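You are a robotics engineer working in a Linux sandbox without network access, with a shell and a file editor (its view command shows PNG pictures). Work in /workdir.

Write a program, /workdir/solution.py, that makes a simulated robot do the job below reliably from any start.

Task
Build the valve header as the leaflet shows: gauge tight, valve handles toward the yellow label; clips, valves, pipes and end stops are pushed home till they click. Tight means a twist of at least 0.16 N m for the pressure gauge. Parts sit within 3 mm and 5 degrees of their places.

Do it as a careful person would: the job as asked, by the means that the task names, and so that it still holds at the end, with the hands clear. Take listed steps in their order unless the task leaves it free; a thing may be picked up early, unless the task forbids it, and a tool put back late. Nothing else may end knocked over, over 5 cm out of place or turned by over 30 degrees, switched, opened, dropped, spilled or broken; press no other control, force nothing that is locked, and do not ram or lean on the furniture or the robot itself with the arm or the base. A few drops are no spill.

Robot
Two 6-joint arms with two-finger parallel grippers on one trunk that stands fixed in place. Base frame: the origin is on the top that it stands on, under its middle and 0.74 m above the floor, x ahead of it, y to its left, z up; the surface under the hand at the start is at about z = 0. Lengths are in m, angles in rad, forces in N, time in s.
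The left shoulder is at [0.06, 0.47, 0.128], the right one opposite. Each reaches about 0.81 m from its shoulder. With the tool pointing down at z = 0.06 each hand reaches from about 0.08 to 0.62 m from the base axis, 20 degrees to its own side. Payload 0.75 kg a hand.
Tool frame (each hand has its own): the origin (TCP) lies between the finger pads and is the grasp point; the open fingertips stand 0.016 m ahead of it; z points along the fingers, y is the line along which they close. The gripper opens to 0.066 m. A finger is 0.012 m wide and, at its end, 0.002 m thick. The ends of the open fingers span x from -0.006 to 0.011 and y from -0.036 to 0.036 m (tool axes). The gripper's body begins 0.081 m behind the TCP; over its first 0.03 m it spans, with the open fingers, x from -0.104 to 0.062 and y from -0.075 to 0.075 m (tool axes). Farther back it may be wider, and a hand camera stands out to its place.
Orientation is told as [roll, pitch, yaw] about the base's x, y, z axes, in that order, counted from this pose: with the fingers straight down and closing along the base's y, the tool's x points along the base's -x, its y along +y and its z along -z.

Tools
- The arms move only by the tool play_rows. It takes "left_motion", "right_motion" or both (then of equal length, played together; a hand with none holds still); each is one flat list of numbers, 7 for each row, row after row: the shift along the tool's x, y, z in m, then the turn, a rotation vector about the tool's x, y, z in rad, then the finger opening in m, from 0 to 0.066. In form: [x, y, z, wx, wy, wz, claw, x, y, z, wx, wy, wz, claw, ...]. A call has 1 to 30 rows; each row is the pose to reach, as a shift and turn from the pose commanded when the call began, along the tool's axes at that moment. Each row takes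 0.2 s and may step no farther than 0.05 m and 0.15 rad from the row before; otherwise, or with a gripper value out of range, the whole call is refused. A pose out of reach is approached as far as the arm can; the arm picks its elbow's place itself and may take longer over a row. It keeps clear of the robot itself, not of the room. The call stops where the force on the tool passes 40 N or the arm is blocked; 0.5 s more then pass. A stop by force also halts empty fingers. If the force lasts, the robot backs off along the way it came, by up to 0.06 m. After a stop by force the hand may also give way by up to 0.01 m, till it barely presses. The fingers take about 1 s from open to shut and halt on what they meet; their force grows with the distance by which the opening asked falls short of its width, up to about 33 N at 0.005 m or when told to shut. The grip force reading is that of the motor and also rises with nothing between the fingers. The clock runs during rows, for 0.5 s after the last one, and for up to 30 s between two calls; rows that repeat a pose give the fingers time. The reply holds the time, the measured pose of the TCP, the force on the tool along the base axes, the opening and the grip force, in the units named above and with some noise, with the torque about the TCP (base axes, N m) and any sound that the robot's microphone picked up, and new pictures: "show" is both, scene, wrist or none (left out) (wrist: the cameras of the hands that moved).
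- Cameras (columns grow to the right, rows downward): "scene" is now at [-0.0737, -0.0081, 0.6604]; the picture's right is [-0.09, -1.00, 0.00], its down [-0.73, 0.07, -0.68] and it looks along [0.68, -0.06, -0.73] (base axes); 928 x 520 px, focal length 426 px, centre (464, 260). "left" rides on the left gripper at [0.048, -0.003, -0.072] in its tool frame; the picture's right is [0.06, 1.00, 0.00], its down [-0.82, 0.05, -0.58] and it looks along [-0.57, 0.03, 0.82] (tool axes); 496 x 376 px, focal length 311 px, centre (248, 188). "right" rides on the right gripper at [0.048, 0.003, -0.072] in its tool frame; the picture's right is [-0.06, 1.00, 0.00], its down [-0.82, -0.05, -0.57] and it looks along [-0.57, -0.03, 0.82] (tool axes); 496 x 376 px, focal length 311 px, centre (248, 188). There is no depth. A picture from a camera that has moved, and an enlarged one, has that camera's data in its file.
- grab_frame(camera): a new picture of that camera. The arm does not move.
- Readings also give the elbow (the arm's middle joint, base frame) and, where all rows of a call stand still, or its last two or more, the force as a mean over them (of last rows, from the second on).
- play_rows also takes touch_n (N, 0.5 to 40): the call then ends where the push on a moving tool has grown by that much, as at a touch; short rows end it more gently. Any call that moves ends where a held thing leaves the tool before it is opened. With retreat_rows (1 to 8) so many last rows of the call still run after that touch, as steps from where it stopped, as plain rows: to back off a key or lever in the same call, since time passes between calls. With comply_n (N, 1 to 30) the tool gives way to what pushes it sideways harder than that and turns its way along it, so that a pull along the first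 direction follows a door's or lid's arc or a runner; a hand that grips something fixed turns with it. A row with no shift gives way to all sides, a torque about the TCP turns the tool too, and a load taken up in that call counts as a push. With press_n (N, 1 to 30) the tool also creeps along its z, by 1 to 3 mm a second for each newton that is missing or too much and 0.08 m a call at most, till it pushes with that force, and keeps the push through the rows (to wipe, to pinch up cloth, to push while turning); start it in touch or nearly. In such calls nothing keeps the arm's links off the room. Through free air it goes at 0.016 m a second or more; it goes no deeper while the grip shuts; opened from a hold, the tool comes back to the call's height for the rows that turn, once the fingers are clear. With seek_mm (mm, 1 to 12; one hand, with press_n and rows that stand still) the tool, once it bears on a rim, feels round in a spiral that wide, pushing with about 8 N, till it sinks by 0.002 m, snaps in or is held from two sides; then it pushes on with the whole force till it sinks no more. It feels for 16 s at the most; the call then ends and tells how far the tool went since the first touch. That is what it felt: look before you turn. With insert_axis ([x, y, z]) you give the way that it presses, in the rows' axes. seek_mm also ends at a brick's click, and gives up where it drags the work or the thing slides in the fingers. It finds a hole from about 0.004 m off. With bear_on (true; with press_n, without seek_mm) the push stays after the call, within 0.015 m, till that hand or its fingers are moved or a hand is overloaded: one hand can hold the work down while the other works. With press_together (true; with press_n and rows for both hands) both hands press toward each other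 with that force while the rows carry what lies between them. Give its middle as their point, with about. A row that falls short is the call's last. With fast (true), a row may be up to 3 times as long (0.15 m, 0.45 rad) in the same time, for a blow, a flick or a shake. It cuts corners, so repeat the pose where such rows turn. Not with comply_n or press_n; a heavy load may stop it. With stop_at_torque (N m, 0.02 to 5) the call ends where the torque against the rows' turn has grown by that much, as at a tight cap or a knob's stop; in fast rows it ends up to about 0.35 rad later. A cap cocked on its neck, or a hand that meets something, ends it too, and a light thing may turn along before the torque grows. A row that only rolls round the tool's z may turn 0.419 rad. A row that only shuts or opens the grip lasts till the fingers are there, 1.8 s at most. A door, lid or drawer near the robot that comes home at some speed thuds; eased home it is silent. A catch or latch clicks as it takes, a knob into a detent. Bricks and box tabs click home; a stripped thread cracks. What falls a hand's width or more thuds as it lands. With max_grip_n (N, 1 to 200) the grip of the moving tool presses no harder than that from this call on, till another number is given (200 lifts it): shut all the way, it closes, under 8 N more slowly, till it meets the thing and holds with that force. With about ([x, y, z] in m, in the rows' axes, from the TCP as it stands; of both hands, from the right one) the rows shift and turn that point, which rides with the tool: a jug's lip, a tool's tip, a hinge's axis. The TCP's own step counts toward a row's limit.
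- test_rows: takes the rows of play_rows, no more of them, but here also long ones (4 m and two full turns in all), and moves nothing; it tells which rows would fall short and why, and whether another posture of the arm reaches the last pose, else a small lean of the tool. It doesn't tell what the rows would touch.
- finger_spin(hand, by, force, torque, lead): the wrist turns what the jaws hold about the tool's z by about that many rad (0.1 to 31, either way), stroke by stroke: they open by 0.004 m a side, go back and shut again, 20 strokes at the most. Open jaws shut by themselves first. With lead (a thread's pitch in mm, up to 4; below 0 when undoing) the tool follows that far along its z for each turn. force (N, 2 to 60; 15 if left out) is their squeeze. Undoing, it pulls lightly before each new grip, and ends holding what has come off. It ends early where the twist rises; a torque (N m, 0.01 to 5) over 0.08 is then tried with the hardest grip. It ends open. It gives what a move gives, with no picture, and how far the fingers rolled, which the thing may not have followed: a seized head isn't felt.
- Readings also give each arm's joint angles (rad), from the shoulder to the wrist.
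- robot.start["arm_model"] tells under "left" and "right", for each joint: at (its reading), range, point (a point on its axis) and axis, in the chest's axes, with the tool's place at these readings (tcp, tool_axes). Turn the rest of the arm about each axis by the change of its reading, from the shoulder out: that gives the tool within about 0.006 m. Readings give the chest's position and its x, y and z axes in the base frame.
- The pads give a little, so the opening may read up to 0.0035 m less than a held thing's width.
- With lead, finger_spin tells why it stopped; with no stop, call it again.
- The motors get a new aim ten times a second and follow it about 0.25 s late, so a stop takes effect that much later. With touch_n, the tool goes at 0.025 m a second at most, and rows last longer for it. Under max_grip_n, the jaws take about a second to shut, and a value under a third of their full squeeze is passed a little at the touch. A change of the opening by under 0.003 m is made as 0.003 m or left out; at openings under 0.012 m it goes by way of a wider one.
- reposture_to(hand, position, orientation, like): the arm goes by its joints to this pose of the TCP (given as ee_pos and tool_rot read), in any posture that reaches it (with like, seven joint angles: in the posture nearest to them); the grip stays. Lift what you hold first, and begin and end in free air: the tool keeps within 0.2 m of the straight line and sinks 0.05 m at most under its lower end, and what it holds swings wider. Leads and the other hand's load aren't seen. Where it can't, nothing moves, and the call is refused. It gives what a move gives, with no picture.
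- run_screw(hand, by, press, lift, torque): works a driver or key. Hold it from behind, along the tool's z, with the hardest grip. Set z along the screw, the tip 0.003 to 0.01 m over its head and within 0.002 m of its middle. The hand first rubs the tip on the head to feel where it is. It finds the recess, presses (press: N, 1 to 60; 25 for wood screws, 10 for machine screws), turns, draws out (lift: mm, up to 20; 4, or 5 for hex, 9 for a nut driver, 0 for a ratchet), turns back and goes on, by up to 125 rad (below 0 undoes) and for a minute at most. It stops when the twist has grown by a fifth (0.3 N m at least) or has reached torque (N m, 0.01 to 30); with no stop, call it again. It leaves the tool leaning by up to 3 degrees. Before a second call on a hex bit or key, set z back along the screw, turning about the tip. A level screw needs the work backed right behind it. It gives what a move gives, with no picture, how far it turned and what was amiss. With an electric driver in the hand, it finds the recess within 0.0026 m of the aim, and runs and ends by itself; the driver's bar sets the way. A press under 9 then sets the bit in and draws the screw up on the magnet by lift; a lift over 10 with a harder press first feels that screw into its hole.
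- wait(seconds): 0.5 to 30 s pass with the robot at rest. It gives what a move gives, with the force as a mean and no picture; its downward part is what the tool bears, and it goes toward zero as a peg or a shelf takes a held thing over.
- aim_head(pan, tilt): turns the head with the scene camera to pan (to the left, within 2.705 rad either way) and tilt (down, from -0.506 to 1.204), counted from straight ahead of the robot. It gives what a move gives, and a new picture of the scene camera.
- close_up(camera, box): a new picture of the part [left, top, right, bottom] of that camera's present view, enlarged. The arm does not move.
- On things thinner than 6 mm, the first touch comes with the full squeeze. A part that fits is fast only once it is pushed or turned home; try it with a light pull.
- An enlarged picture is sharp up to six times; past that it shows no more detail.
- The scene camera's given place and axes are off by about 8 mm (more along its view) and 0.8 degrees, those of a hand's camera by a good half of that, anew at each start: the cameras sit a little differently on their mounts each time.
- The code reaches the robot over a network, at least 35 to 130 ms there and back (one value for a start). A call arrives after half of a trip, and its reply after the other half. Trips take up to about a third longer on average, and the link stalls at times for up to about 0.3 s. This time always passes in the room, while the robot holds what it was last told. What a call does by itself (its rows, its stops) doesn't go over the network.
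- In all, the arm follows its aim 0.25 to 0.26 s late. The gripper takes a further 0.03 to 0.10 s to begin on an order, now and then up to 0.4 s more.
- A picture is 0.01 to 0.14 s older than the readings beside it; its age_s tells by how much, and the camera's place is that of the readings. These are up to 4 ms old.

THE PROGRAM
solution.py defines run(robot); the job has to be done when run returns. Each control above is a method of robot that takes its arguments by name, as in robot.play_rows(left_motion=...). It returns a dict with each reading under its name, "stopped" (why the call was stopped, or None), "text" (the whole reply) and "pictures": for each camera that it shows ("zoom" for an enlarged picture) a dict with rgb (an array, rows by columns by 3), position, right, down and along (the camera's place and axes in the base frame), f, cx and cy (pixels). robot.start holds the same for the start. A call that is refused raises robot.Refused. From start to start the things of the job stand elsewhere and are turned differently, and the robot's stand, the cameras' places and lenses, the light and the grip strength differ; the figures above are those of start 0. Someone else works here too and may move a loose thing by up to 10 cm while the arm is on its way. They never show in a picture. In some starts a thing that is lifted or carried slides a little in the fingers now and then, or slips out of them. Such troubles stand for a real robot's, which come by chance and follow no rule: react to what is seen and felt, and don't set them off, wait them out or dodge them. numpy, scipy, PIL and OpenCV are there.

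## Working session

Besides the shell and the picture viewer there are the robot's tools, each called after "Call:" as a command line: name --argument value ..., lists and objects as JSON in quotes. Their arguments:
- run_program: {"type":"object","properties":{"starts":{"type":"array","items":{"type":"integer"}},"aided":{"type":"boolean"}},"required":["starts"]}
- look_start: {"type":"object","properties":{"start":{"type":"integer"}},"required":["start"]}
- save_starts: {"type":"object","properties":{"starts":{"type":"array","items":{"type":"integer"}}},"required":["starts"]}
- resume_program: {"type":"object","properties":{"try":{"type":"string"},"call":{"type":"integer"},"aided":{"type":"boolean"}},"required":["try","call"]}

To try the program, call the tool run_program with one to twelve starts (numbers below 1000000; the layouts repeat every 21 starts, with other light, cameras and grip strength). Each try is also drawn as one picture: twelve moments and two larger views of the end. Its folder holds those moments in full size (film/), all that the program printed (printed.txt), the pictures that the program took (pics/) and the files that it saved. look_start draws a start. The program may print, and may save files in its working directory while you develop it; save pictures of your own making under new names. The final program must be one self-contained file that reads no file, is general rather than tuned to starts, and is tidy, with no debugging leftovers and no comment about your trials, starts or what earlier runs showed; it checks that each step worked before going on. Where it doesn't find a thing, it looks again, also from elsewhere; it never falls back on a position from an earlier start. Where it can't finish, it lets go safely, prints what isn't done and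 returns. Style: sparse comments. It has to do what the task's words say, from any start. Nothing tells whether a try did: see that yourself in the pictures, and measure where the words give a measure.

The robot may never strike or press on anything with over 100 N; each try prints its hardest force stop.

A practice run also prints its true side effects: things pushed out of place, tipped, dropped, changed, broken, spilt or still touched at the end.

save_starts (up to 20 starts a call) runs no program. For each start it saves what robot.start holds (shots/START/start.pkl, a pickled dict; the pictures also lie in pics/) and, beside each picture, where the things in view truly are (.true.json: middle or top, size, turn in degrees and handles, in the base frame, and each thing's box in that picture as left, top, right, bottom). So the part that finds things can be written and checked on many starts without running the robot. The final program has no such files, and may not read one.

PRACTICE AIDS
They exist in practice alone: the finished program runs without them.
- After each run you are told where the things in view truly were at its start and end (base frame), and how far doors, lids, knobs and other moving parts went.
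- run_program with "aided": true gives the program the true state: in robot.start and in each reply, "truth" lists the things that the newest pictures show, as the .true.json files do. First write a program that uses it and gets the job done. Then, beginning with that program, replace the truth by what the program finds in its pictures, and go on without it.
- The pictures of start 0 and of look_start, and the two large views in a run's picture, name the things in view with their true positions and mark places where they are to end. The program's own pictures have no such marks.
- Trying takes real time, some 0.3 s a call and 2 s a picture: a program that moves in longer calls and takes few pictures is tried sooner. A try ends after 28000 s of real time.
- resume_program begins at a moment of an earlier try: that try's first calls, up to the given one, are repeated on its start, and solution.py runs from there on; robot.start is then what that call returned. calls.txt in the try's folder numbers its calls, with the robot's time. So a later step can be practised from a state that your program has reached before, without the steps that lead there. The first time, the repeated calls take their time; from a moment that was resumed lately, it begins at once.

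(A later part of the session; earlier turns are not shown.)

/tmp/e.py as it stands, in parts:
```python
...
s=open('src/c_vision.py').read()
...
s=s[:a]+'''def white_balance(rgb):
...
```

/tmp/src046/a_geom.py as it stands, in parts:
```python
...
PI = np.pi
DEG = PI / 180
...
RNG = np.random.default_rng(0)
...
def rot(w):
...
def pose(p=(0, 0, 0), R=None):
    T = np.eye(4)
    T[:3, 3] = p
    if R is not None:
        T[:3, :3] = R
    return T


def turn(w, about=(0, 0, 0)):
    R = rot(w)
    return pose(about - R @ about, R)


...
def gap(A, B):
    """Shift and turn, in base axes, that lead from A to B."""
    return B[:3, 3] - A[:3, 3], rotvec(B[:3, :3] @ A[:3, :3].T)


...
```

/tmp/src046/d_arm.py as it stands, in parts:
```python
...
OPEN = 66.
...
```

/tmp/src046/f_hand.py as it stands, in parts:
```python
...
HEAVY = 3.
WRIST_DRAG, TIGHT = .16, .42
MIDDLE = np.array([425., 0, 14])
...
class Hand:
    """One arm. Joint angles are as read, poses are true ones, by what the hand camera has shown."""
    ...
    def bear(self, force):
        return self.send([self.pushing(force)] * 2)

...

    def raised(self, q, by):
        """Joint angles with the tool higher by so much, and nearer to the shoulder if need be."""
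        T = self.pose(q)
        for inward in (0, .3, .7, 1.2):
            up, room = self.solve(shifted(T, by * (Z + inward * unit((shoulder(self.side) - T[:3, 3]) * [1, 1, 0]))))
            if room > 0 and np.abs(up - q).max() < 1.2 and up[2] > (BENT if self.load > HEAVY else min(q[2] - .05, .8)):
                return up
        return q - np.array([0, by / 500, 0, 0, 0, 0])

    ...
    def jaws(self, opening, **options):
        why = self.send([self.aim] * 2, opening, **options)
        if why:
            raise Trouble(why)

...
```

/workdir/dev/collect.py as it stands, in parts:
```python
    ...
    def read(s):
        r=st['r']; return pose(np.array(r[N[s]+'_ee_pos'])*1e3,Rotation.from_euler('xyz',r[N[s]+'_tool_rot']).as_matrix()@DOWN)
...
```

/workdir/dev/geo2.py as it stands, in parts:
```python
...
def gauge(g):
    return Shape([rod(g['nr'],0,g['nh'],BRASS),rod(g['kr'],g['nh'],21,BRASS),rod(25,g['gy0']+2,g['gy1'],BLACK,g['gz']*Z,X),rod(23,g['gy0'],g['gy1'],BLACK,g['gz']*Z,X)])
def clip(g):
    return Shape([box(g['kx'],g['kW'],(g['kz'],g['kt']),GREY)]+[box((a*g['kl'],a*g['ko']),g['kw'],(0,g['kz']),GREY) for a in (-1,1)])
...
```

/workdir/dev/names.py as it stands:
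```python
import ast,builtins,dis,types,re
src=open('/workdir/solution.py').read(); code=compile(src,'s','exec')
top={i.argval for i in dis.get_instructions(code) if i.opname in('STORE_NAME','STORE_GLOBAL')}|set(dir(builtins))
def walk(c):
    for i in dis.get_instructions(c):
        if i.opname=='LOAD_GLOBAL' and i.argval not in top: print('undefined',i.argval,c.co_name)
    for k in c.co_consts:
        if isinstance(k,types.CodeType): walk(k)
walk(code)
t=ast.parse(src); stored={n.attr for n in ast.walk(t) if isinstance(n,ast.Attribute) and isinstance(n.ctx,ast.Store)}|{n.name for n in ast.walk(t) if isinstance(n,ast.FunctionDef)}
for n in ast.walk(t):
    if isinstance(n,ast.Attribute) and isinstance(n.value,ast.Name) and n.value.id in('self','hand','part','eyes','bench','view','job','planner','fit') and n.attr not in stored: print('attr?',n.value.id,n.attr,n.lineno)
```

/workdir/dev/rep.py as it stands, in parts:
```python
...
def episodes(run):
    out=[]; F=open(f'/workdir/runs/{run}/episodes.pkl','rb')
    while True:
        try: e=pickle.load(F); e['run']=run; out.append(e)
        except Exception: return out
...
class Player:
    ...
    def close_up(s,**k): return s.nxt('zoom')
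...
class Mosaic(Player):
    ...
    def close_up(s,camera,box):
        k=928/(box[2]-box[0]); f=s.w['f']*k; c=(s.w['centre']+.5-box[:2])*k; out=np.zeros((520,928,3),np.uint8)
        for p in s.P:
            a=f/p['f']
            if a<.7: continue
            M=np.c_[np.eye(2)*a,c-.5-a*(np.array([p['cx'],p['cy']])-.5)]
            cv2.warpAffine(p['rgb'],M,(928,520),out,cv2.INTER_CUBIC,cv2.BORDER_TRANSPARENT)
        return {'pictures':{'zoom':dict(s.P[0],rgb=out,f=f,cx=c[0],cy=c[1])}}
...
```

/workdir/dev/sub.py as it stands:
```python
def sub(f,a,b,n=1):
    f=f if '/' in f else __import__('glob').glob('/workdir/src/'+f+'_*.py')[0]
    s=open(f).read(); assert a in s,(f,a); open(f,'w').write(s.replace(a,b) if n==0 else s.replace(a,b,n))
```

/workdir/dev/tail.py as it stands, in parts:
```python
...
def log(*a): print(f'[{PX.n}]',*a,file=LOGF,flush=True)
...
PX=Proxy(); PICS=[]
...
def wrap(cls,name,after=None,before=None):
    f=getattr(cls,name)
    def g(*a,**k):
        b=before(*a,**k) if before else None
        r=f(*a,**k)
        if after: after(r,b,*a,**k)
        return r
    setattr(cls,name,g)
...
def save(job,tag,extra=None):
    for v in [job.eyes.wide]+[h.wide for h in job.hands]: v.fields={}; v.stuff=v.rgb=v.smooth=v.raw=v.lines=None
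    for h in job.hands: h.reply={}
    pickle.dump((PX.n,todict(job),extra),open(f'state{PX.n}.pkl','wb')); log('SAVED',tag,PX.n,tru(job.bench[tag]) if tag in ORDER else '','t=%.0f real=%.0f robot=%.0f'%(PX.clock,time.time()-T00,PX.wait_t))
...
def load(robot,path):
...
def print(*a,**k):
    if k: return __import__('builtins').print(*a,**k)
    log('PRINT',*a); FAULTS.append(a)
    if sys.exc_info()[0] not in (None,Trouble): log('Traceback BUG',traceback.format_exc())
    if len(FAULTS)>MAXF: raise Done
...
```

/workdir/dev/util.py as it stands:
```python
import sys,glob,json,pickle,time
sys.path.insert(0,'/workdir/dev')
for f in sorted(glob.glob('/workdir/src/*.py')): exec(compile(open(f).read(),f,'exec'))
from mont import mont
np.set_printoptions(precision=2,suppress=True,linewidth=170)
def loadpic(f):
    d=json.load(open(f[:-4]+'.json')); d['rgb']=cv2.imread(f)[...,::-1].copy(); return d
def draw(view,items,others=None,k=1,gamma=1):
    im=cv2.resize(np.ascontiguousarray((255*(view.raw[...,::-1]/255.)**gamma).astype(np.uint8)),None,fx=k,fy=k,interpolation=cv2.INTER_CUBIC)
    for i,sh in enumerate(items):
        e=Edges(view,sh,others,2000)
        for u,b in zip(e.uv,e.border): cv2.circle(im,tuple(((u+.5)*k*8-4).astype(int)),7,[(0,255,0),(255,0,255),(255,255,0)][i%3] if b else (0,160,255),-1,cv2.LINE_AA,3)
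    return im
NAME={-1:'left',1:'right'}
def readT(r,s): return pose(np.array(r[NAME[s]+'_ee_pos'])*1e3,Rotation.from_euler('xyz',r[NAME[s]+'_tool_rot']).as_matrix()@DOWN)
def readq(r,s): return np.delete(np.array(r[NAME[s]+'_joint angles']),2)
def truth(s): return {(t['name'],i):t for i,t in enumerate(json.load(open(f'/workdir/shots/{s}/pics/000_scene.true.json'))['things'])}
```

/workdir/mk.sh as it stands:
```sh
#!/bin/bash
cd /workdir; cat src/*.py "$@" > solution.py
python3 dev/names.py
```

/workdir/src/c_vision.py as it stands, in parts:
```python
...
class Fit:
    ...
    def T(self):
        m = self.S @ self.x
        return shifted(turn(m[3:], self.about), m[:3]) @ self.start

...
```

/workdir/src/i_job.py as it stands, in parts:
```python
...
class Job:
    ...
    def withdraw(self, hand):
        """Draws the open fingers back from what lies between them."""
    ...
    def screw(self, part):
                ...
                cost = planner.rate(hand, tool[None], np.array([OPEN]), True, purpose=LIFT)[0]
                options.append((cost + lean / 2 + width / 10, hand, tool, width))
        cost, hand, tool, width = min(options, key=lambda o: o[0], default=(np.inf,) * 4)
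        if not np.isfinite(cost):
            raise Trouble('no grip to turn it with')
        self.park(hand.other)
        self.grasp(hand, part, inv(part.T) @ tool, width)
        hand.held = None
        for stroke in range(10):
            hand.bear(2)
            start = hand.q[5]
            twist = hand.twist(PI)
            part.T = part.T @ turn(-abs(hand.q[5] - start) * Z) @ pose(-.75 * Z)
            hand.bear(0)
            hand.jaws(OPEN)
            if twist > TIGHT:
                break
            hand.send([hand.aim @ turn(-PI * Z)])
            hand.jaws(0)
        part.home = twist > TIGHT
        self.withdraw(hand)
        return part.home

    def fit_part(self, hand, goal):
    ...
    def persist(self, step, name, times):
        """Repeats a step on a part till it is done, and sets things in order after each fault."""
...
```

```bash
cd /workdir && grep -n " tw \|twist\|feel\|seated\|slide" runs/054_start65/log.txt | cut -c1-420 | tail -40; ls runs/053_start65/pics | head -3; python3 - <<'E'
exec(open('/workdir/dev/rep.py').read())
for e in episodes('053_start65'):
    if 185<e['n']<345:
        th=e['truth']; th=th['things'] if isinstance(th,dict) else th
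        print(e['name'],e['n'],[(t['centre'],t['yaw'],t['tilt']) for t in th if 'gauge' in t['name']])
E
```

```text
4:[167]     slide [ 0.4  0.  -1.3][-0.1  0.3 -0.1] F [ 5.1  0.2 -1.9] load 0.0
7:[170]     slide [-0.9 -0.2  1.6][ 0.  -0.1  0.1] F [-2.9  0.3  1.5] load 0.0
9:[172]     slide [0.2 0.2 0.9][ 0.1 -0.   0.1] F [-2.5  1.  -1. ] load 0.7
14:[177]     slide [ 0.9 -0.9 -1.1][-0.1 -0.  -0. ] F [ 2.8 -4.2 -2.3] load 0.7
19:[182] NOTE feel gauge True 3
20:[183]     slide [-0.1  0.   0.5][-0.  0. -0.] F [ 0.  -0.2 -3.7] load 0.7
22:[185]     slide [ 0.9 -0.1  1.2][-0.1 -0.1 -0.1] F [ 1.4 -3.5  0.9] load 0.0
23:[187] NOTE seated gauge True 0.39 0.38 [ 3.3 -0.1 -2. ][-0.1 -5.  -0.8] true[426. 137. 111.] 90.0 0
26:[191]     slide [-0.8  1.   0. ][0.3 0.2 0.4] F [-0.3  0.6 -0.4] load 0.0
29:[194]     slide [ 0.5 -0.7 -1.4][-0.  -0.1 -0.2] F [ 5.3 -5.2  0.1] load 0.0
32:[203]    tw q5 -0.757 felt 0.16 [{'name': 'pressure gauge', 'centre': [0.425, 0.137, 0.11], 'size': [0.05, 0.023, 0.07], 'yaw': -87.0, 'tilt': 0, 'foot_top_z': [0.075, 0.145]}]
33:[205]    tw q5 -0.804 felt 0.15 [{'name': 'pressure gauge', 'centre': [0.425, 0.137, 0.11], 'size': [0.05, 0.023, 0.07], 'yaw': -90.0, 'tilt': 0, 'foot_top_z': [0.075, 0.145]}]
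34:[205]     twist -0.01 q5 2.33 -> -0.80 z 120.3
39:[217]    tw q5 -0.760 felt 0.17 [{'name': 'pressure gauge', 'centre': [0.425, 0.137, 0.109], 'size': [0.05, 0.023, 0.07], 'yaw': 93.0, 'tilt': 0, 'foot_top_z': [0.074, 0.144]}]
40:[219]    tw q5 -0.799 felt 0.15 [{'name': 'pressure gauge', 'centre': [0.425, 0.137, 0.109], 'size': [0.05, 0.023, 0.07], 'yaw': 91.0, 'tilt': 0, 'foot_top_z': [0.074, 0.144]}]
41:[219]     twist -0.01 q5 2.34 -> -0.80 z 119.4
46:[231]    tw q5 -0.749 felt 0.11 [{'name': 'pressure gauge', 'centre': [0.425, 0.138, 0.109], 'size': [0.05, 0.023, 0.07], 'yaw': -86.0, 'tilt': 0, 'foot_top_z': [0.074, 0.144]}]
47:[233]    tw q5 -0.795 felt 0.14 [{'name': 'pressure gauge', 'centre': [0.425, 0.138, 0.109], 'size': [0.05, 0.023, 0.07], 'yaw': -89.0, 'tilt': 0, 'foot_top_z': [0.074, 0.144]}]
48:[233]     twist -0.02 q5 2.34 -> -0.80 z 118.8
53:[245]    tw q5 -0.750 felt 0.17 [{'name': 'pressure gauge', 'centre': [0.425, 0.138, 0.108], 'size': [0.05, 0.023, 0.07], 'yaw': 94.0, 'tilt': 0, 'foot_top_z': [0.073, 0.143]}]
54:[247]    tw q5 -0.795 felt 0.12 [{'name': 'pressure gauge', 'centre': [0.425, 0.138, 0.108], 'size': [0.05, 0.023, 0.07], 'yaw': 91.0, 'tilt': 0, 'foot_top_z': [0.073, 0.143]}]
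55:[247]     twist -0.04 q5 2.34 -> -0.79 z 118.6
60:[259]    tw q5 -0.749 felt 0.16 [{'name': 'pressure gauge', 'centre': [0.424, 0.138, 0.107], 'size': [0.05, 0.023, 0.07], 'yaw': -86.0, 'tilt': 0, 'foot_top_z': [0.072, 0.142]}]
61:[261]    tw q5 -0.791 felt 0.14 [{'name': 'pressure gauge', 'centre': [0.424, 0.138, 0.107], 'size': [0.05, 0.023, 0.07], 'yaw': -89.0, 'tilt': 0, 'foot_top_z': [0.072, 0.142]}]
62:[261]     twist -0.02 q5 2.35 -> -0.79 z 118.2
67:[273]    tw q5 -0.741 felt 0.45 [{'name': 'pressure gauge', 'centre': [0.426, 0.137, 0.107], 'size': [0.05, 0.023, 0.07], 'yaw': 94.0, 'tilt': 0, 'foot_top_z': [0.071, 0.142]}]
68:[275]    tw q5 -0.764 felt 0.43 [{'name': 'pressure gauge', 'centre': [0.426, 0.137, 0.107], 'size': [0.05, 0.023, 0.07], 'yaw': 93.0, 'tilt': 0, 'foot_top_z': [0.071, 0.142]}]
69:[277]    tw q5 -0.775 felt 0.46 [{'name': 'pressure gauge', 'centre': [0.426, 0.137, 0.107], 'size': [0.05, 0.023, 0.07], 'yaw': 92.0, 'tilt': 0, 'foot_top_z': [0.071, 0.142]}]
70:[277]     twist 0.30 q5 2.35 -> -0.77 z 118.1
75:[285]    tw q5 2.267 felt 0.97 [{'name': 'pressure gauge', 'centre': [0.426, 0.137, 0.106], 'size': [0.05, 0.023, 0.07], 'yaw': 90.0, 'tilt': 0, 'foot_top_z': [0.071, 0.142]}]
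76:[285]     twist 0.81 q5 2.36 -> 2.27 z 118.5
79:[288]     slide [-1.3  1.   0.3][ 0.2  0.3 -0.1] F [-3.9  4.  -2.9] load 0.0
000_left.json
000_left.png
000_right.json
seated 192 [([0.426, 0.136, 0.111], 91.0, 0)]
locate 194 [([0.426, 0.136, 0.111], 91.0, 0)]
spot 195 [([0.426, 0.136, 0.111], 91.0, 0)]
ends 195 [([0.426, 0.136, 0.111], 91.0, 0)]
locate 197 [([0.426, 0.136, 0.111], 91.0, 0)]
spot 198 [([0.426, 0.136, 0.111], 91.0, 0)]
ends 198 [([0.426, 0.136, 0.111], 91.0, 0)]
survey 289 [([0.424, 0.138, 0.107], 76.0, 0)]
locate 291 [([0.424, 0.138, 0.107], 76.0, 0)]
spot 292 [([0.424, 0.138, 0.107], 76.0, 0)]
ends 292 [([0.424, 0.138, 0.107], 76.0, 0)]
locate 294 [([0.424, 0.138, 0.107], 76.0, 0)]
spot 295 [([0.424, 0.138, 0.107], 76.0, 0)]
ends 295 [([0.424, 0.138, 0.107], 76.0, 0)]
check_grip 299 [([0.424, 0.138, 0.107], 76.0, 0)]
check_grip 301 [([0.424, 0.138, 0.107], 76.0, 0)]
locate 302 [([0.424, 0.138, 0.107], 76.0, 0)]
locate 310 [([0.424, 0.138, 0.107], 76.0, 0)]
spot 311 [([0.424, 0.138, 0.107], 76.0, 0)]
ends 311 [([0.424, 0.138, 0.107], 76.0, 0)]
locate 313 [([0.424, 0.138, 0.107], 76.0, 0)]
spot 314 [([0.424, 0.138, 0.107], 76.0, 0)]
ends 314 [([0.424, 0.138, 0.107], 76.0, 0)]
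check_grip 318 [([0.424, 0.138, 0.107], 76.0, 0)]
check_grip 320 [([0.424, 0.138, 0.107], 76.0, 0)]
locate 321 [([0.424, 0.138, 0.107], 76.0, 0)]
held_pose 324 [([0.424, 0.138, 0.107], 76.0, 0)]
held_pose 327 [([0.424, 0.138, 0.107], 76.0, 0)]
held_pose 330 [([0.424, 0.138, 0.107], 76.0, 0)]
survey 341 [([0.424, 0.138, 0.107], 76.0, 0)]
facing 344 [([0.424, 0.138, 0.107], 76.0, 0)]
```

```bash
cd /workdir && cat > dev/x.py <<'E'
def main(robot):
    job,_=load(robot,'/workdir/runs/053_start65/state163.pkl')
    g=job.bench['gauge']
    snd=Hand.send
    def send(s,aims,*a,**k):
        r=snd(s,aims,*a,**k)
        if 'stop_at_torque' in k:
            felt=-s.torque@s.read[:3,2]
            if felt>WRIST_DRAG+.05 or s.q[5]<-.7 or N[0]<4:
                N[0]+=1
                PX.close_up(camera='scene',box=[300,150,500,300])
                th=PX.truth; th=th['things'] if isinstance(th,dict) else th
                log('   tw q5 %.3f felt %.2f'%(s.q[5],felt),[(t['centre'],t['yaw']) for t in th if 'gauge' in t['name']])
        return r
    N=[0]
    Hand.send=send
    gl=Job.goals
    Job.goals=lambda s,p:[T@turn(-25*DEG*Z) for T in gl(s,p)]
    job.persist(job.install,'gauge',20); save(job,'gauge')
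E
./mk.sh dev/tail.py dev/x.py
```

```text
(no output)
```

Call:
resume_program --try "053_start65" --call 163 --aided true

```text
start 65: the program ran to its end; ended at 500 s after 149 calls; force stops 0; side effects: none; picture: runs/055_start65/film.png
truly, at the start (base frame, m): brass header middle [0.575, 0.041, 0.039], turned 90.0 degrees; saddle clip middle [0.496, -0.232, 0.024], turned 131.0 degrees; saddle clip middle [0.64, 0.295, 0.016], turned 89.0 degrees; pressure gauge middle [0.354, 0.359, 0.025], turned 148.0 degrees; red push-fit valve middle [0.527, -0.185, 0.045], turned 90.0 degrees; white push-fit valve middle [0.472, -0.169, 0.024], turned 178.0 degrees; blue push-fit valve middle [0.386, -0.212, 0.024], turned -52.0 degrees; red pipe length middle [0.52, 0.285, 0.057], turned 90.0 degrees; white pipe length middle [0.445, 0.285, 0.057], turned 90.0 degrees; blue pipe length middle [0.37, 0.285, 0.057], turned 90.0 degrees; red end stop middle [0.672, -0.035, 0.011], turned -67.0 degrees; white end stop middle [0.479, 0.416, 0.011], turned -64.0 degrees; blue end stop middle [0.391, -0.297, 0.025], turned 128.0 degrees; leaflet middle [0.186, 0.146, 0.133], turned 88.0 degrees; header mount middle [0.425, 0.05, 0.042], turned 90.0 degrees; valve header board middle [0.485, 0.05, 0.016], turned 90.0 degrees
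truly, at the end (base frame, m): brass header middle [0.426, 0.041, 0.066], turned 89.0 degrees; saddle clip middle [0.425, -0.075, 0.068], turned 90.0 degrees; saddle clip middle [0.427, 0.175, 0.068], turned 90.0 degrees; pressure gauge middle [0.427, 0.136, 0.107], turned 65.0 degrees; red push-fit valve middle [0.527, -0.185, 0.045], turned 90.0 degrees; white push-fit valve middle [0.472, -0.169, 0.024], turned 178.0 degrees; blue push-fit valve middle [0.386, -0.212, 0.024], turned -52.0 degrees; red pipe length middle [0.52, 0.285, 0.057], turned 90.0 degrees; white pipe length middle [0.445, 0.285, 0.057], turned 90.0 degrees; blue pipe length middle [0.37, 0.285, 0.057], turned 90.0 degrees; red end stop middle [0.672, -0.035, 0.011], turned -67.0 degrees; white end stop middle [0.479, 0.416, 0.011], turned -64.0 degrees; blue end stop middle [0.391, -0.297, 0.025], turned 128.0 degrees; scrap tray middle [0.3, 0.495, 0.013], turned 90.0 degrees
```

```bash
cd /workdir && grep -n " tw \|twist\|feel\|seated" runs/055_start65/log.txt | cut -c1-220 | tail -40
```

```text
30:[197] NOTE feel gauge True 1
34:[203] NOTE seated gauge True 0.41 0.38 [ 1.4 -0.7 -1.9][-1.3 -2.3 -2.1] true[426. 136. 111.] 65.0 0
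44:[216]    tw q5 1.202 felt 0.16 [([0.426, 0.136, 0.111], 25.0)]
45:[218]    tw q5 0.602 felt 0.14 [([0.426, 0.136, 0.11], -9.0)]
46:[220]    tw q5 0.003 felt 0.18 [([0.426, 0.136, 0.11], -44.0)]
47:[222]    tw q5 -0.592 felt 0.14 [([0.426, 0.136, 0.11], -78.0)]
48:[224]    tw q5 -1.193 felt 0.17 [([0.426, 0.136, 0.11], -112.0)]
49:[226]    tw q5 -1.241 felt 0.17 [([0.426, 0.136, 0.11], -115.0)]
50:[226]     twist 0.01 q5 1.89 -> -1.24 z 121.4
55:[238]    tw q5 -1.189 felt 0.18 [([0.427, 0.136, 0.109], 68.0)]
56:[240]    tw q5 -1.231 felt 0.17 [([0.427, 0.136, 0.109], 66.0)]
57:[240]     twist 0.01 q5 1.90 -> -1.23 z 120.8
62:[252]    tw q5 -1.176 felt 0.17 [([0.426, 0.136, 0.109], -111.0)]
63:[254]    tw q5 -1.219 felt 0.15 [([0.426, 0.136, 0.109], -114.0)]
64:[254]     twist -0.01 q5 1.91 -> -1.22 z 120.8
69:[266]    tw q5 -1.168 felt 0.15 [([0.427, 0.136, 0.108], 69.0)]
70:[268]    tw q5 -1.207 felt 0.12 [([0.427, 0.136, 0.108], 67.0)]
71:[268]     twist -0.04 q5 1.92 -> -1.21 z 119.7
76:[280]    tw q5 -1.154 felt 0.15 [([0.427, 0.136, 0.107], -110.0)]
77:[282]    tw q5 -1.199 felt 0.13 [([0.427, 0.136, 0.107], -112.0)]
78:[282]     twist -0.03 q5 1.93 -> -1.20 z 119.4
83:[294]    tw q5 -1.136 felt 0.40 [([0.427, 0.136, 0.107], 71.0)]
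84:[296]    tw q5 -1.167 felt 0.42 [([0.427, 0.136, 0.107], 70.0)]
85:[298]    tw q5 -1.178 felt 0.42 [([0.427, 0.136, 0.107], 69.0)]
86:[298]     twist 0.26 q5 1.94 -> -1.18 z 118.6
91:[306]    tw q5 1.859 felt 0.75 [([0.427, 0.136, 0.106], 64.0)]
92:[306]     twist 0.59 q5 1.96 -> 1.86 z 118.9
```

```bash
cd /workdir && sed -n 1,75p src/a_geom.py
```

```text
"""Builds the valve header. Lengths are in mm, poses are 4 x 4 matrices."""
import itertools
from collections import namedtuple

import cv2
import numpy as np
from scipy.optimize import linprog
from scipy.sparse.csgraph import dijkstra
from scipy.spatial.distance import cdist
from scipy.spatial.transform import Rotation

PI = np.pi
DEG = PI / 180
X, Y, Z = np.eye(3)
RNG = np.random.default_rng(0)


# ---------------------------------------------------------------- geometry

def unit(v):
    return v / (np.linalg.norm(v, axis=-1, keepdims=True) + 1e-12)


def norm(v):
    return float(np.linalg.norm(v))


def rot(w):
    a = norm(w)
    if a < 1e-12:
        return np.eye(3)
    x, y, z = np.asarray(w) / a
    k = np.array([[0, -z, y], [z, 0, -x], [-y, x, 0]])
    return np.eye(3) + np.sin(a) * k + (1 - np.cos(a)) * k @ k


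def rotvec(R):
    return Rotation.from_matrix(R[:3, :3]).as_rotvec()


def pose(p=(0, 0, 0), R=None):
    T = np.eye(4)
    T[:3, 3] = p
    if R is not None:
        T[:3, :3] = R
    return T


def turn(w, about=(0, 0, 0)):
    R = rot(w)
    return pose(about - R @ about, R)


def inv(T):
    return pose(-T[:3, :3].T @ T[:3, 3], T[:3, :3].T)


def apply(T, P):
    return np.asarray(P, float) @ T[:3, :3].T + T[:3, 3]


def shifted(T, v):
    return pose(T[:3, 3] + v, T[:3, :3])


def gap(A, B):
    """Shift and turn, in base axes, that lead from A to B."""
    return B[:3, 3] - A[:3, 3], rotvec(B[:3, :3] @ A[:3, :3].T)


def nudged(T, v, w):
    return pose(T[:3, 3] + v, rot(w) @ T[:3, :3])


def blend(A, B, s):
```

```bash
cd /workdir && ls runs/053_start1061/*.png | head -30; cat runs/053_start1061/log.txt | head; sed -n 1,205p src/e_bench.py
```

```text
runs/053_start1061/film.png
runs/053_start1061/p0003_scene.png
runs/053_start1061/p0004_zoom.png
runs/053_start1061/p0005_zoom.png
runs/053_start1061/p0006_zoom.png
runs/053_start1061/p0007_scene.png
runs/053_start1061/p0008_zoom.png
runs/053_start1061/p0009_zoom.png
runs/053_start1061/p0010_zoom.png
runs/053_start1061/p0011_scene.png
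runs/053_start1061/p0012_zoom.png
runs/053_start1061/p0013_zoom.png
runs/053_start1061/p0014_zoom.png
runs/053_start1061/p0015_scene.png
runs/053_start1061/p0016_zoom.png
runs/053_start1061/p0017_zoom.png
runs/053_start1061/p0018_zoom.png
[18] Traceback (most recent call last):
  File "solution.py", line 2525, in run
    try: main(PX)
         ~~~~^^^^
  File "solution.py", line 2544, in main
    job=Job(robot); job.prepare(); save(job,'prep'); finish(job)
                    ~~~~~~~~~~~^^
  File "solution.py", line 1909, in prepare
    self.eyes.find_bench()
    ~~~~~~~~~~~~~~~~~~~~^^


# ---------------------------------------------------------------- the bench

TABLE = np.array([[200., -550], [690, 550]])
FOUND, SURE = .48, .65


class Bench:
    """Where everything is, as last seen."""

    def __init__(self):
        self.board = self.mount = None
        self.clutter = []
        self.parts = make_parts()

    def __getitem__(self, name):
        return next(p for p in self.parts if p.name == name)

    def base(self):
        return None if self.board is None else BOARD.at(self.board) + MOUNT.at(self.mount)

    def shape(self, *without):
        placed = [p.shape.at(p.T) for p in self.parts if p.T is not None and p not in without]
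        return join([self.base()] + self.clutter + placed)

    def ground(self, P):
        if self.board is None:
            return BOARD_TOP + 0 * P[..., 0]
        x, y, _ = apply(inv(self.board), P).T
        on_board = (BOARD_X[0] < x) & (x < BOARD_X[1]) & (np.abs(y) < BOARD_Y)
        return BOARD_TOP * on_board + 16 * ((np.abs(x) < 55) & (np.abs(y) < 170))

    def on_table(self, p, slack=0):
        inside = (p[:2] > TABLE[0] - slack).all() and (p[:2] < TABLE[1] + slack).all()
        return inside and all(leaflet.distance(p[None]).min() > 25 for leaflet in self.clutter[:1])

    def straddles(self, part, T):
        return np.ptp(self.ground(apply(T, part.skin))) > 0

    def tipped(self, part, T):
        """How a part at T comes to rest, hanging over an edge if need be."""
        for _ in range(3):
            c, P = part.centre(T), apply(T, part.skin)
            lift = np.c_[np.ones(len(P)), np.cross(P - c, Z)[:, :2]]
            z, *w = linprog([1, 0, 0], -lift, P[:, 2] - self.ground(P), bounds=[(None, None), (-.2, .2), (-.2, .2)]).x
            T = shifted(turn([*w, 0], c) @ T, z * Z)
        return T

    def settled(self, part, T, ray):
        """The pose T, slid along the line of sight till the part lies on what is under it."""
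        under = self.base().only(self.base().kind == BOX).near(part.centre(T), part.radius + 40)
        step = ray / abs(ray[2])
        P = apply(T, part.skin)
        for s in np.arange(P[:, 2].min() + 1, -30, -.5):
            if under.distance(P + s * step).min(initial=9) > (-3.5 if s > P[:, 2].min() else -1.3):
                break
        return shifted(T, (s - 1) * step)


class Search:
    """Looks for a part in one view, by the colours that the known things leave unexplained."""

    def __init__(self, view, bench, part, hidden=None, near=None):
        self.view, self.bench, self.part, self.near = view, bench, part, near
        self.known = join([bench.shape(part), hidden])
        self.cell = max(1.4, part.radius / 22)
        far = view.depth(view.on_level(view.size / 2, 20)) if near is None else max(view.depth(near), 60)
        self.scale = max(1., self.cell * view.f / far)
        size = tuple(np.round(view.size / self.scale).astype(int))
        cells = (np.dstack(np.meshgrid(*map(np.arange, size))) + .5) * self.scale
        P = view.on_level(cells, 25)[..., :2]
        table = (view.rays(cells)[..., 2] < 0) & (P > TABLE[0] - 60).all(-1) & (P < TABLE[1] + 60).all(-1) | (near is not None)
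        self.maps = {s: cv2.resize(view.stuff[s], size, interpolation=cv2.INTER_AREA) * table for s in part.stuffs}
        self.free = np.ones(size[::-1], np.float32)
        if self.known is not None:
            k = self.known
            top = k.hulls()[..., 2].max(1)
            flat = (k.stuff == WOOD) | ((top < BOARD_TOP + 18) & (k.half.max(1) > 60) & (k.half.max(1) < 200))
            self.free -= view.paint(k.only(~flat), self.scale)
            for s in self.maps:
                same = (k.stuff == s) | ((s == GREY) & (k.stuff == BLACK))
                self.maps[s] *= self.free * (1 - cv2.dilate(view.paint(k.only(same), self.scale), np.ones((3, 3))))
        self.any = np.max(list(self.maps.values()), 0)

    def seeds(self):
        view, near, blur = self.view, self.near, self.part.radius / self.cell / 2.5
        heat = np.prod([cv2.GaussianBlur(m, (0, 0), blur) for m in self.maps.values()], 0) ** (1 / len(self.maps))
        if len(self.maps) == 1:
            heat = heat - cv2.GaussianBlur(self.any, (0, 0), 2.5 * blur)
        rows, columns = np.nonzero((heat == cv2.dilate(heat, np.ones((int(3 * blur) | 1,) * 2))) & (heat > .02))
        out = []
        for i in np.argsort(-heat[rows, columns]):
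            uv = (np.array([columns[i], rows[i]]) + .5) * self.scale - .5
            p = view.on_level(uv, 25)
            if view.rays(uv)[2] < 0 and self.bench.on_table(p, self.part.radius / 4) and (near is None or norm((p - near)[:2]) < self.part.radius + 15):
                out.append(uv)
        return out[:4]

    def match(self, T, reach):
        """How well the colours agree with the part at T, at the best shift within reach cells."""
        view, shape = self.view, self.part.shape.at(T)
        uv = (view.project(shape.hulls().reshape(-1, 3)) + .5) / self.scale - .5
        lo = np.maximum(np.floor(uv.min(0)) - 3, -reach).astype(int)
        hi = np.minimum(np.ceil(uv.max(0)) + 4, np.array(self.free.shape[::-1]) + reach).astype(int)
        if (hi - lo).min() < 4:
            return -1., np.zeros(2)
        grid = np.dstack(np.meshgrid(np.arange(lo[0], hi[0]), np.arange(lo[1], hi[1])))
        first, far = shape.cast(view.eye, view.eye + view.rays((grid.reshape(-1, 2) + .5) * self.scale - .5))
        label = np.where(np.isfinite(far), shape.stuff[first], -1).reshape(grid.shape[:2])
        inside = (label >= 0) & (label < WOOD)
        rim = (cv2.dilate((label >= 0).astype(np.uint8), np.ones((7, 7))) > 0) & (label < 0)

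        def total(image, template):
            window = cv2.warpAffine(image, np.c_[np.eye(2), reach - lo], tuple(hi - lo + 2 * reach), flags=cv2.INTER_NEAREST)
            return cv2.matchTemplate(window, template.astype(np.float32), cv2.TM_CCORR)

        score = sum(total(m, label == s) for s, m in self.maps.items()) - .25 * total(self.free, inside)
        shown = inside.sum() if reach else .3 * inside.sum() + .7 * total(self.free, inside)
        score = score / (shown + 1) - .6 * total(self.any, rim) / (rim.sum() + 1)
        _, best, _, at = cv2.minMaxLoc(score.astype(np.float32))
        return best, (np.array(at) - reach) * self.scale

    def placed(self, rest, uv):
        height = self.part.centre(rest)[2]
        level = self.bench.ground(self.view.on_level(uv, BOARD_TOP + height))
        return shifted(rest, self.view.on_level(uv, level + height) - height * Z)

    def variants(self, T):
        """T, and how else the part may lie and look much the same: by an edge, or one spigot on."""
        part, out = self.part, [T]
        if part.kind == 'header':
            return [T @ pose(y * Y) for y in (0, -55, 55)]
        ray = part.centre(T) - self.view.eye
        T = turn(part.lean(T), part.centre(T)) @ T
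        for v in [0 * X] + [by * way for by in (9, -9, 18, -18) for way in (X, Y)]:
            if self.bench.straddles(part, shifted(T, v)):
                levels = [shifted(T, (z - part.foot(T)) * Z) for z in (0, BOARD_TOP)]
                for A in levels + [shifted(self.bench.tipped(part, shifted(T, v)), -v)]:
                    A = shifted(A, (part.centre(A) - part.centre(T))[2] * (ray / ray[2] - Z))
                    if all(angle(A[2, :3], B[2, :3]) > 5 * DEG or abs(part.foot(A) - part.foot(B)) > 10 for B in out):
                        out.append(A)
        return out

    def polish(self, T, shift=2., spin=7., tilt=1.5):
        """The part's pose near T, and how sure that is."""
        part = self.part
        tilt = max(tilt, 7 * (part.radius < 100 and norm(part.lean(T)) > 5 * DEG))
        S = leeway([shift, shift, .3 if self.view.eye[2] > 500 else 1.2], [tilt, tilt, spin])
        fit = Fit([self.view], part.shape, T, S, self.known, part.middle, tries=200)
        return fit.score + .6 * self.match(fit.T, 0)[0] - .002 * fit.x @ fit.x - self.oddness(fit.T, T), fit.T

    def oddness(self, T, guess):
        """How far a pose leans, above all unexpectedly, lies inside other things or hangs in the air."""
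        part, lean = self.part, norm(self.part.lean(T))
        leaning = [.06, .11] @ ramp(np.array([lean, min(lean, angle(T[2, :3], guess[2, :3]))]), 4 * DEG, 10 * DEG)
        if self.known is None or part.kind == 'pipe':
            return leaning
        inside = self.known.near(part.centre(T), part.radius).distance(apply(T, part.skin)).min(0, initial=0)
        return leaning + 1.5 * ramp(inside, -3, -6).mean() + .15 * (9 < part.foot(T) - self.bench.ground(part.centre(T)) < 19)

    def visible(self, T):
        P = apply(T, self.part.skin)
        return np.mean((self.known.cast(self.view.eye, P)[1] > .985) & self.view.inside(self.view.project(P)))

    def candidates(self):
        """The best pose at each likely place, the surest first."""
        step = 7.5 if self.part.radius > 100 else 15
        places = []
        for uv in self.seeds():
            matches = [(*self.match(self.placed(rest, uv), 16), rest) for rest in self.part.lying(step)]
            places.append(sorted(((s, self.placed(rest, uv + shift)) for s, shift, rest in matches), key=lambda g: -g[0]))
        least, out = max([.08] + [.4 * guesses[0][0] for guesses in places]), []
        for guesses in places:
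            chosen = []
            for score, T in guesses:
                alike = [C for C in chosen if norm(C[2, :3] - T[2, :3]) < .1]
                if score > max(least, .55 * guesses[0][0]) and len(alike) < 2 and all(unlike(self.part, T, C) > 1 for C in chosen):
                    chosen.append(T)
            poses = [A for i, T in enumerate(chosen) for A in (self.variants(T) if i < 3 else [T])]
            out.append(surest(self.polish(T, self.cell * 1.5, step / 2) for T in poses))
        return sorted((f for f in out if f[1] is not None and self.bench.on_table(self.part.centre(f[1]))), key=lambda f: -f[0])

    def find(self):
        """The surest pose; a part that fits badly may lean on something."""
        score, T = surest(self.candidates())
        if .2 < score < .6:
            leaning = surest(self.polish(T, 3, 10, 14) for _ in range(3))
            if leaning[0] > score:
                return leaning
        return score, T

    def explained(self, T):
        """How much of the picture's edges a pose accounts for."""
        return Fit([self.view], self.part.shape, T, leeway(.2, .2), self.known, self.part.middle, False).explained


def surest(found):
    return max(found, key=lambda f: f[0], default=(0., None))


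def unlike(part, A, B):
    """How far two poses of a part differ; 1 is 10 mm or 35 degrees."""
    turned = np.arccos(np.clip((np.einsum('ij,nij->n', A[:3, :3], (B @ part.twins)[:, :3, :3]).max() - 1) / 2, -1, 1))
    return max(norm(part.centre(A) - part.centre(B)) / 10, turned / (35 * DEG))
```

```bash
cd /workdir && python3 - <<'E'
exec(open('src/a_geom.py').read())
s=[]
for i in range(200):
    A=pose([1,2,3],rot(RNG.normal(size=3)*.05)@np.diag([-1,1,-1.])@rot(RNG.normal()*Z))
    s.append(gap(A,A@turn(-PI*Z))[1]@A[:3,2])
print(np.mean(np.array(s)<0))
E
sed -n 75,80p src/a_geom.py; sed -n 1,40p src/d_arm.py; grep -h "twist" runs/04[67]*/log.txt runs/053*/log.txt | awk '{print $5}' | sort -n | uniq -c | tr '\n' ' '; sed -n 210,213p runs/053_start65/calls.txt;  sed -n 222,225p runs/053_start65/calls.txt; sed -n 234,237p runs/053_start65/calls.txt
```

```text
1.0
def blend(A, B, s):
    v, w = gap(A, B)
    return nudged(A, s * v, s * w)


def angle(a, b):


# ---------------------------------------------------------------- arm model

LEFT, RIGHT = -1, 1
BENT = 1.02
LOW = np.array([-3., -1.78, .26, -3., .22, -3.])
HIGH = np.array([3., 1.19, 3.1, 3., 2.1, 3.])
FLANGE = np.array([[0, 0, 1.], [0, 1, 0], [-1, 0, 0]])
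DOWN = np.diag([-1., 1, -1])
UPPER, FORE, TOOL = np.array([60., 0, 300]), 300., 199.7
OPEN = 66.


def shoulder(side):
    return np.array([60., -470 * side, 128])


def stretch(side, p):
    return np.linalg.norm((p - shoulder(side))[..., :2], axis=-1)


def spin(axis, a):
    R = np.zeros(np.shape(a) + (3, 3))
    i, j = (axis + 1) % 3, (axis + 2) % 3
    R[..., axis, axis] = 1
    R[..., i, i] = R[..., j, j] = np.cos(a)
    R[..., j, i], R[..., i, j] = np.sin(a), -np.sin(a)
    return R


def links(side, q):
    """Tool pose, wrist and elbow for joint angles (one set or many)."""
    q = np.moveaxis(q, -1, 0)
    A = spin(2, side * q[0]) @ spin(1, q[1])
    B = A @ spin(1, q[2] - PI / 2)
    C = B @ spin(0, side * q[3]) @ spin(1, q[4]) @ spin(0, side * q[5])
    elbow = shoulder(side) + A @ UPPER
    wrist = elbow + B[..., 0] * FORE
    T = np.zeros(C.shape[:-2] + (4, 4))
      2 2.25       4 2.26       3 2.28       1 2.29       1 2.30       5 2.31       7 2.32       3 2.33       3 2.34       8 2.35       8 2.36       8 2.37       7 2.38       7 2.39       2 2.40       1 2.41       2 2.42       1 2.43       2 2.44       1 2.45       1 2.46       3 2.47       1 2.48       3 2.49       2 2.50       4 2.51       1 2.52 210 352.8 s play_rows
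211 354.4 s play_rows
212 359.4 s play_rows
213 360.9 s play_rows
222 373.3 s play_rows
223 374.9 s play_rows
224 379.9 s play_rows
225 381.4 s play_rows
234 393.8 s play_rows
235 395.4 s play_rows
236 400.4 s play_rows
237 401.9 s play_rows
```

```bash
cd /workdir && python3 - <<'E'
import glob,re
for f in sorted(glob.glob('runs/04[3-7]*/log.txt')+glob.glob('runs/05*/log.txt')):
    t=open(f).read()
    tw=re.findall(r'twist (\S+) q5 (\S+) -> (\S+)',t)
    se=re.findall(r'seated gauge True.*true\[.*\] (\S+)',t); sv=re.findall(r'SAVED gauge.*true\[.*\] (\S+)',t); hd=re.findall(r'SAVED second clip.*true\[.*\] (\S+)',t)
    if tw and sv: print(f[5:20],len(tw),'%.1f'%((float(tw[-1][2])-float(tw[0][1]))*57.3),se,sv,tw[-2][0],tw[-1][0])
E
```

```text
043_start55/log 7 -4.0 ['89.0'] ['89.0'] 0.28 0.81
043_start58/log 7 -2.3 ['89.0'] ['89.0'] 0.27 0.72
043_start59/log 7 -3.4 ['90.0'] ['90.0'] 0.24 0.71
043_start61/log 7 -6.9 ['90.0'] ['90.0'] 0.27 0.82
043_start62/log 7 -4.6 ['91.0'] ['90.0'] 0.26 0.76
047_start63/log 7 -2.9 ['90.0'] ['90.0'] 0.34 0.72
047_start66/log 7 -2.9 ['90.0'] ['90.0'] 0.26 0.64
047_start83/log 7 -2.9 ['90.0'] ['90.0'] 0.26 0.71
047_start96/log 7 -2.9 ['90.0'] ['90.0'] 0.29 0.49
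047_start98/log 7 -3.4 ['90.0'] ['91.0'] 0.27 0.75
047_start99/log 7 -3.4 ['90.0'] ['90.0'] 0.23 0.77
053_start1060/l 7 -2.9 ['91.0'] ['91.0'] 0.26 0.81
053_start65/log 7 -14.9 ['91.0'] ['76.0'] 0.12 0.43
053_start69/log 7 -4.0 ['90.0'] ['90.0'] 0.31 0.67
053_start70/log 7 -3.4 ['90.0'] ['90.0'] 0.30 0.76
053_start71/log 7 -2.3 ['90.0'] ['89.0'] 0.30 0.66
053_start72/log 7 -4.0 ['91.0'] ['91.0'] 0.27 0.83
053_start88/log 7 -2.3 ['90.0'] ['89.0'] 0.26 0.65
054_start65/log 7 -3.4 ['90.0'] ['90.0'] 0.30 0.81
055_start65/log 7 -1.7 ['65.0'] ['65.0'] 0.26 0.59
```

```bash
cd /workdir && python3 - <<'E'
import glob,re
for f in sorted(glob.glob('runs/04[3-7]*/log.txt')+glob.glob('runs/05*/log.txt')):
    t=open(f).read()
    tw=re.findall(r'twist (\S+) q5 (\S+) -> (\S+)',t)
    if tw: print('%.1f'%(sum(abs(float(a)-float(b)) for _,a,b in tw)*57.296-1080),end=' ')
exec(open('dev/sub.py').read())
sub('src/f_hand.py','''    def raised(self, q, by):''','''    def roll(self, by):
        self.send([self.aim @ turn(by * s * Z) for s in (.5, 1)])

    def regrip(self, by):
        self.bear(0)
        self.jaws(OPEN)
        self.roll(by)
        self.jaws(0)

    def wind(self):
        """Screws what the jaws hold in by half turns; returns the turn of each stroke and whether it is tight."""
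        strokes, tight = [], False
        while not tight and len(strokes) < 10:
            if strokes:
                self.regrip(-PI)
            self.bear(2 if strokes else 6)
            start = self.q[5]
            tight = self.twist(PI) > TIGHT
            strokes.append(abs(self.q[5] - start))
        self.bear(0)
        return strokes, tight

    def unwind(self, strokes):
        self.roll(-strokes[-1])
        for _ in strokes[1:]:
            self.regrip(PI)
            self.roll(-PI)

    def raised(self, q, by):''')
sub('src/i_job.py','''        for stroke in range(10):
            hand.bear(2)
            start = hand.q[5]
            twist = hand.twist(PI)
            part.T = part.T @ turn(-abs(hand.q[5] - start) * Z) @ pose(-.75 * Z)
            hand.bear(0)
            hand.jaws(OPEN)
            if twist > TIGHT:
                break
            hand.send([hand.aim @ turn(-PI * Z)])
            hand.jaws(0)
        part.home = twist > TIGHT
        self.withdraw(hand)
        return part.home
''','''        strokes, tight = hand.wind()
        # a thread that took late leaves the dial askew
        for _ in range(2):
            if tight and np.cos(sum(strokes) - WRIST_LAG) < np.cos(4 * DEG):
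                hand.unwind(strokes)
                strokes, tight = hand.wind()
        part.T = part.T @ turn(-sum(strokes) * Z) @ pose(-4.5 * tight * Z)
        part.home = tight
        hand.jaws(OPEN)
        self.withdraw(hand)
        return tight
''')
sub('src/f_hand.py','WRIST_DRAG, TIGHT = .16, .42','WRIST_DRAG, WRIST_LAG, TIGHT = .16, .025, .42')
E
cat > dev/x.py <<'E'
def main(robot):
    job,_=load(robot,'/workdir/runs/053_start65/state163.pkl')
    def look(tag):
        PX.close_up(camera='scene',box=[300,150,500,300])
        th=PX.truth; th=th['things'] if isinstance(th,dict) else th
        log('   tw',tag,[(t['centre'],t['yaw']) for t in th if 'gauge' in t['name']])
    wrap(Hand,'roll',lambda r,b,s,by:look('roll %.2f q5 %.2f F %s'%(by,s.q[5],s.force)))
    w=Hand.wind; N=[]
    def wind(s):
        st,t=w(s); look('wound %s'%(sum(st)/DEG)); N.append(1)
        if len(N)==1: st[0]+=.2
        return st,t
    Hand.wind=wind
    job.persist(job.install,'gauge',20); save(job,'gauge')
E
./mk.sh dev/tail.py dev/x.py
```

```text
1.7 1.7 2.9 4.0 4.0 2.9 2.3 1.7 1.7 2.9 1.7 1.2 13.8 2.9 2.3 1.2 3.5 3.5 2.3 1.2 
```

Call:
resume_program --try "053_start65" --call 163 --aided true

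```text
start 65: the program ran to its end; ended at 684 s after 247 calls; force stops 0; side effects: none; picture: runs/056_start65/film.png
truly, at the start (base frame, m): brass header middle [0.575, 0.041, 0.039], turned 90.0 degrees; saddle clip middle [0.496, -0.232, 0.024], turned 131.0 degrees; saddle clip middle [0.64, 0.295, 0.016], turned 89.0 degrees; pressure gauge middle [0.354, 0.359, 0.025], turned 148.0 degrees; red push-fit valve middle [0.527, -0.185, 0.045], turned 90.0 degrees; white push-fit valve middle [0.472, -0.169, 0.024], turned 178.0 degrees; blue push-fit valve middle [0.386, -0.212, 0.024], turned -52.0 degrees; red pipe length middle [0.52, 0.285, 0.057], turned 90.0 degrees; white pipe length middle [0.445, 0.285, 0.057], turned 90.0 degrees; blue pipe length middle [0.37, 0.285, 0.057], turned 90.0 degrees; red end stop middle [0.672, -0.035, 0.011], turned -67.0 degrees; white end stop middle [0.479, 0.416, 0.011], turned -64.0 degrees; blue end stop middle [0.391, -0.297, 0.025], turned 128.0 degrees; leaflet middle [0.186, 0.146, 0.133], turned 88.0 degrees; header mount middle [0.425, 0.05, 0.042], turned 90.0 degrees; valve header board middle [0.485, 0.05, 0.016], turned 90.0 degrees
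truly, at the end (base frame, m): brass header middle [0.424, 0.042, 0.066], turned 90.0 degrees; saddle clip middle [0.424, -0.074, 0.068], turned 90.0 degrees; saddle clip middle [0.424, 0.176, 0.068], turned 90.0 degrees; pressure gauge middle [0.425, 0.137, 0.107], turned 90.0 degrees; red push-fit valve middle [0.527, -0.185, 0.045], turned 90.0 degrees; white push-fit valve middle [0.472, -0.169, 0.024], turned 178.0 degrees; blue push-fit valve middle [0.386, -0.212, 0.024], turned -52.0 degrees; red pipe length middle [0.52, 0.285, 0.057], turned 90.0 degrees; white pipe length middle [0.445, 0.285, 0.057], turned 90.0 degrees; blue pipe length middle [0.37, 0.285, 0.057], turned 90.0 degrees; red end stop middle [0.672, -0.035, 0.011], turned -67.0 degrees; white end stop middle [0.479, 0.416, 0.011], turned -64.0 degrees; blue end stop middle [0.391, -0.297, 0.025], turned 128.0 degrees; scrap tray middle [0.3, 0.495, 0.013], turned 90.0 degrees
```

```bash
cd /workdir && grep -n " tw \|twist\|feel\|seated\|PRINT\|!" runs/056_start65/log.txt | cut -c1-220 | tail -60
```

```text
17:[180] NOTE feel gauge True 1
21:[185] NOTE seated gauge True 0.40 0.38 [ 3.1 -0.3 -2.2][-0.1 -4.7 -1.2] true[426. 136. 111.] 90.0 0
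30:[201]     twist -0.01 q5 2.33 -> -0.80 z 120.9
33:[205]    tw roll -3.14 q5 2.34 F [ 3.7 -2.7 -0.4] [([0.425, 0.137, 0.11], -89.0)]
36:[214]     twist -0.06 q5 2.34 -> -0.79 z 120.7
39:[218]    tw roll -3.14 q5 2.34 F [ 4.2 -3.5  0.5] [([0.425, 0.137, 0.109], 91.0)]
42:[227]     twist -0.03 q5 2.34 -> -0.79 z 120.3
45:[231]    tw roll -3.14 q5 2.34 F [ 4.6 -3.5  0.8] [([0.425, 0.137, 0.109], -89.0)]
48:[240]     twist -0.02 q5 2.35 -> -0.79 z 120.7
51:[244]    tw roll -3.14 q5 2.35 F [ 7.4 -5.3  0.7] [([0.425, 0.137, 0.108], 92.0)]
54:[253]     twist -0.03 q5 2.35 -> -0.78 z 120.6
57:[257]    tw roll -3.14 q5 2.35 F [ 0.   0.3 -1.1] [([0.425, 0.137, 0.107], -88.0)]
60:[267]     twist 0.27 q5 2.36 -> -0.77 z 119.7
63:[271]    tw roll -3.14 q5 2.36 F [ 3.8 -3.5  0.2] [([0.425, 0.137, 0.107], 93.0)]
66:[275]     twist 0.72 q5 2.37 -> 2.28 z 119.9
68:[277]    tw wound 1082.0528383944707 [([0.425, 0.137, 0.107], 90.0)]
69:[279]    tw roll -0.09 q5 2.35 F [-4.   3.4  0.5] [([0.425, 0.137, 0.107], 91.0)]
72:[283]    tw roll 3.14 q5 -0.79 F [-3.8  3.4 -2. ] [([0.425, 0.137, 0.107], 91.0)]
74:[286]    tw roll -3.14 q5 2.34 F [ 5.5 -4.8 -0.2] [([0.424, 0.138, 0.107], -90.0)]
77:[290]    tw roll 3.14 q5 -0.79 F [-0.4 -0.3 -0.8] [([0.424, 0.138, 0.107], -90.0)]
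79:[293]    tw roll -3.14 q5 2.33 F [1.3 0.6 1.5] [([0.425, 0.137, 0.108], 90.0)]
82:[297]    tw roll 3.14 q5 -0.80 F [-1.8  1.2 -1.5] [([0.425, 0.137, 0.108], 90.0)]
84:[300]    tw roll -3.14 q5 2.31 F [ 2.8 -4.4  0.5] [([0.424, 0.138, 0.109], -91.0)]
87:[304]    tw roll 3.14 q5 -0.82 F [ 0.5 -2.2 -0.6] [([0.424, 0.138, 0.109], -91.0)]
89:[307]    tw roll -3.14 q5 2.31 F [-3.6  4.8 -0.3] [([0.425, 0.137, 0.109], 89.0)]
92:[311]    tw roll 3.14 q5 -0.83 F [ 2.9 -2.1 -0.4] [([0.425, 0.137, 0.109], 89.0)]
94:[314]    tw roll -3.14 q5 2.29 F [-3.5  1.4 -0.5] [([0.424, 0.138, 0.11], -93.0)]
97:[318]    tw roll 3.14 q5 -0.84 F [ 1.5 -1.2 -0.5] [([0.425, 0.138, 0.11], -93.0)]
99:[321]    tw roll -3.14 q5 2.28 F [ 2.2 -1.8  1.8] [([0.425, 0.137, 0.111], 87.0)]
101:[329]     twist -0.02 q5 2.29 -> -0.86 z 125.7
104:[333]    tw roll -3.14 q5 2.27 F [-0.2 -0.7 -1.3] [([0.424, 0.138, 0.11], -93.0)]
107:[342]     twist -0.05 q5 2.28 -> -0.86 z 125.4
110:[346]    tw roll -3.14 q5 2.27 F [ 2.3 -0.3 -1.1] [([0.424, 0.137, 0.109], 87.0)]
113:[355]     twist -0.00 q5 2.28 -> -0.85 z 125.7
116:[359]    tw roll -3.14 q5 2.28 F [ 1.8 -1.2  0.7] [([0.424, 0.138, 0.109], -92.0)]
119:[368]     twist -0.02 q5 2.28 -> -0.85 z 125.7
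122:[372]    tw roll -3.14 q5 2.28 F [ 5.  -5.2  0.7] [([0.424, 0.137, 0.108], 88.0)]
125:[381]     twist 0.01 q5 2.29 -> -0.84 z 125.4
128:[385]    tw roll -3.14 q5 2.29 F [-0.4 -0.1 -0.5] [([0.424, 0.138, 0.107], -92.0)]
131:[395]     twist 0.38 q5 2.29 -> -0.83 z 125.7
134:[399]    tw roll -3.14 q5 2.30 F [ 1.3 -1.4 -1.2] [([0.425, 0.137, 0.107], 90.0)]
137:[403]     twist 0.89 q5 2.31 -> 2.21 z 125.6
139:[405]    tw wound 1082.7058452040205 [([0.425, 0.137, 0.107], 90.0)]
```

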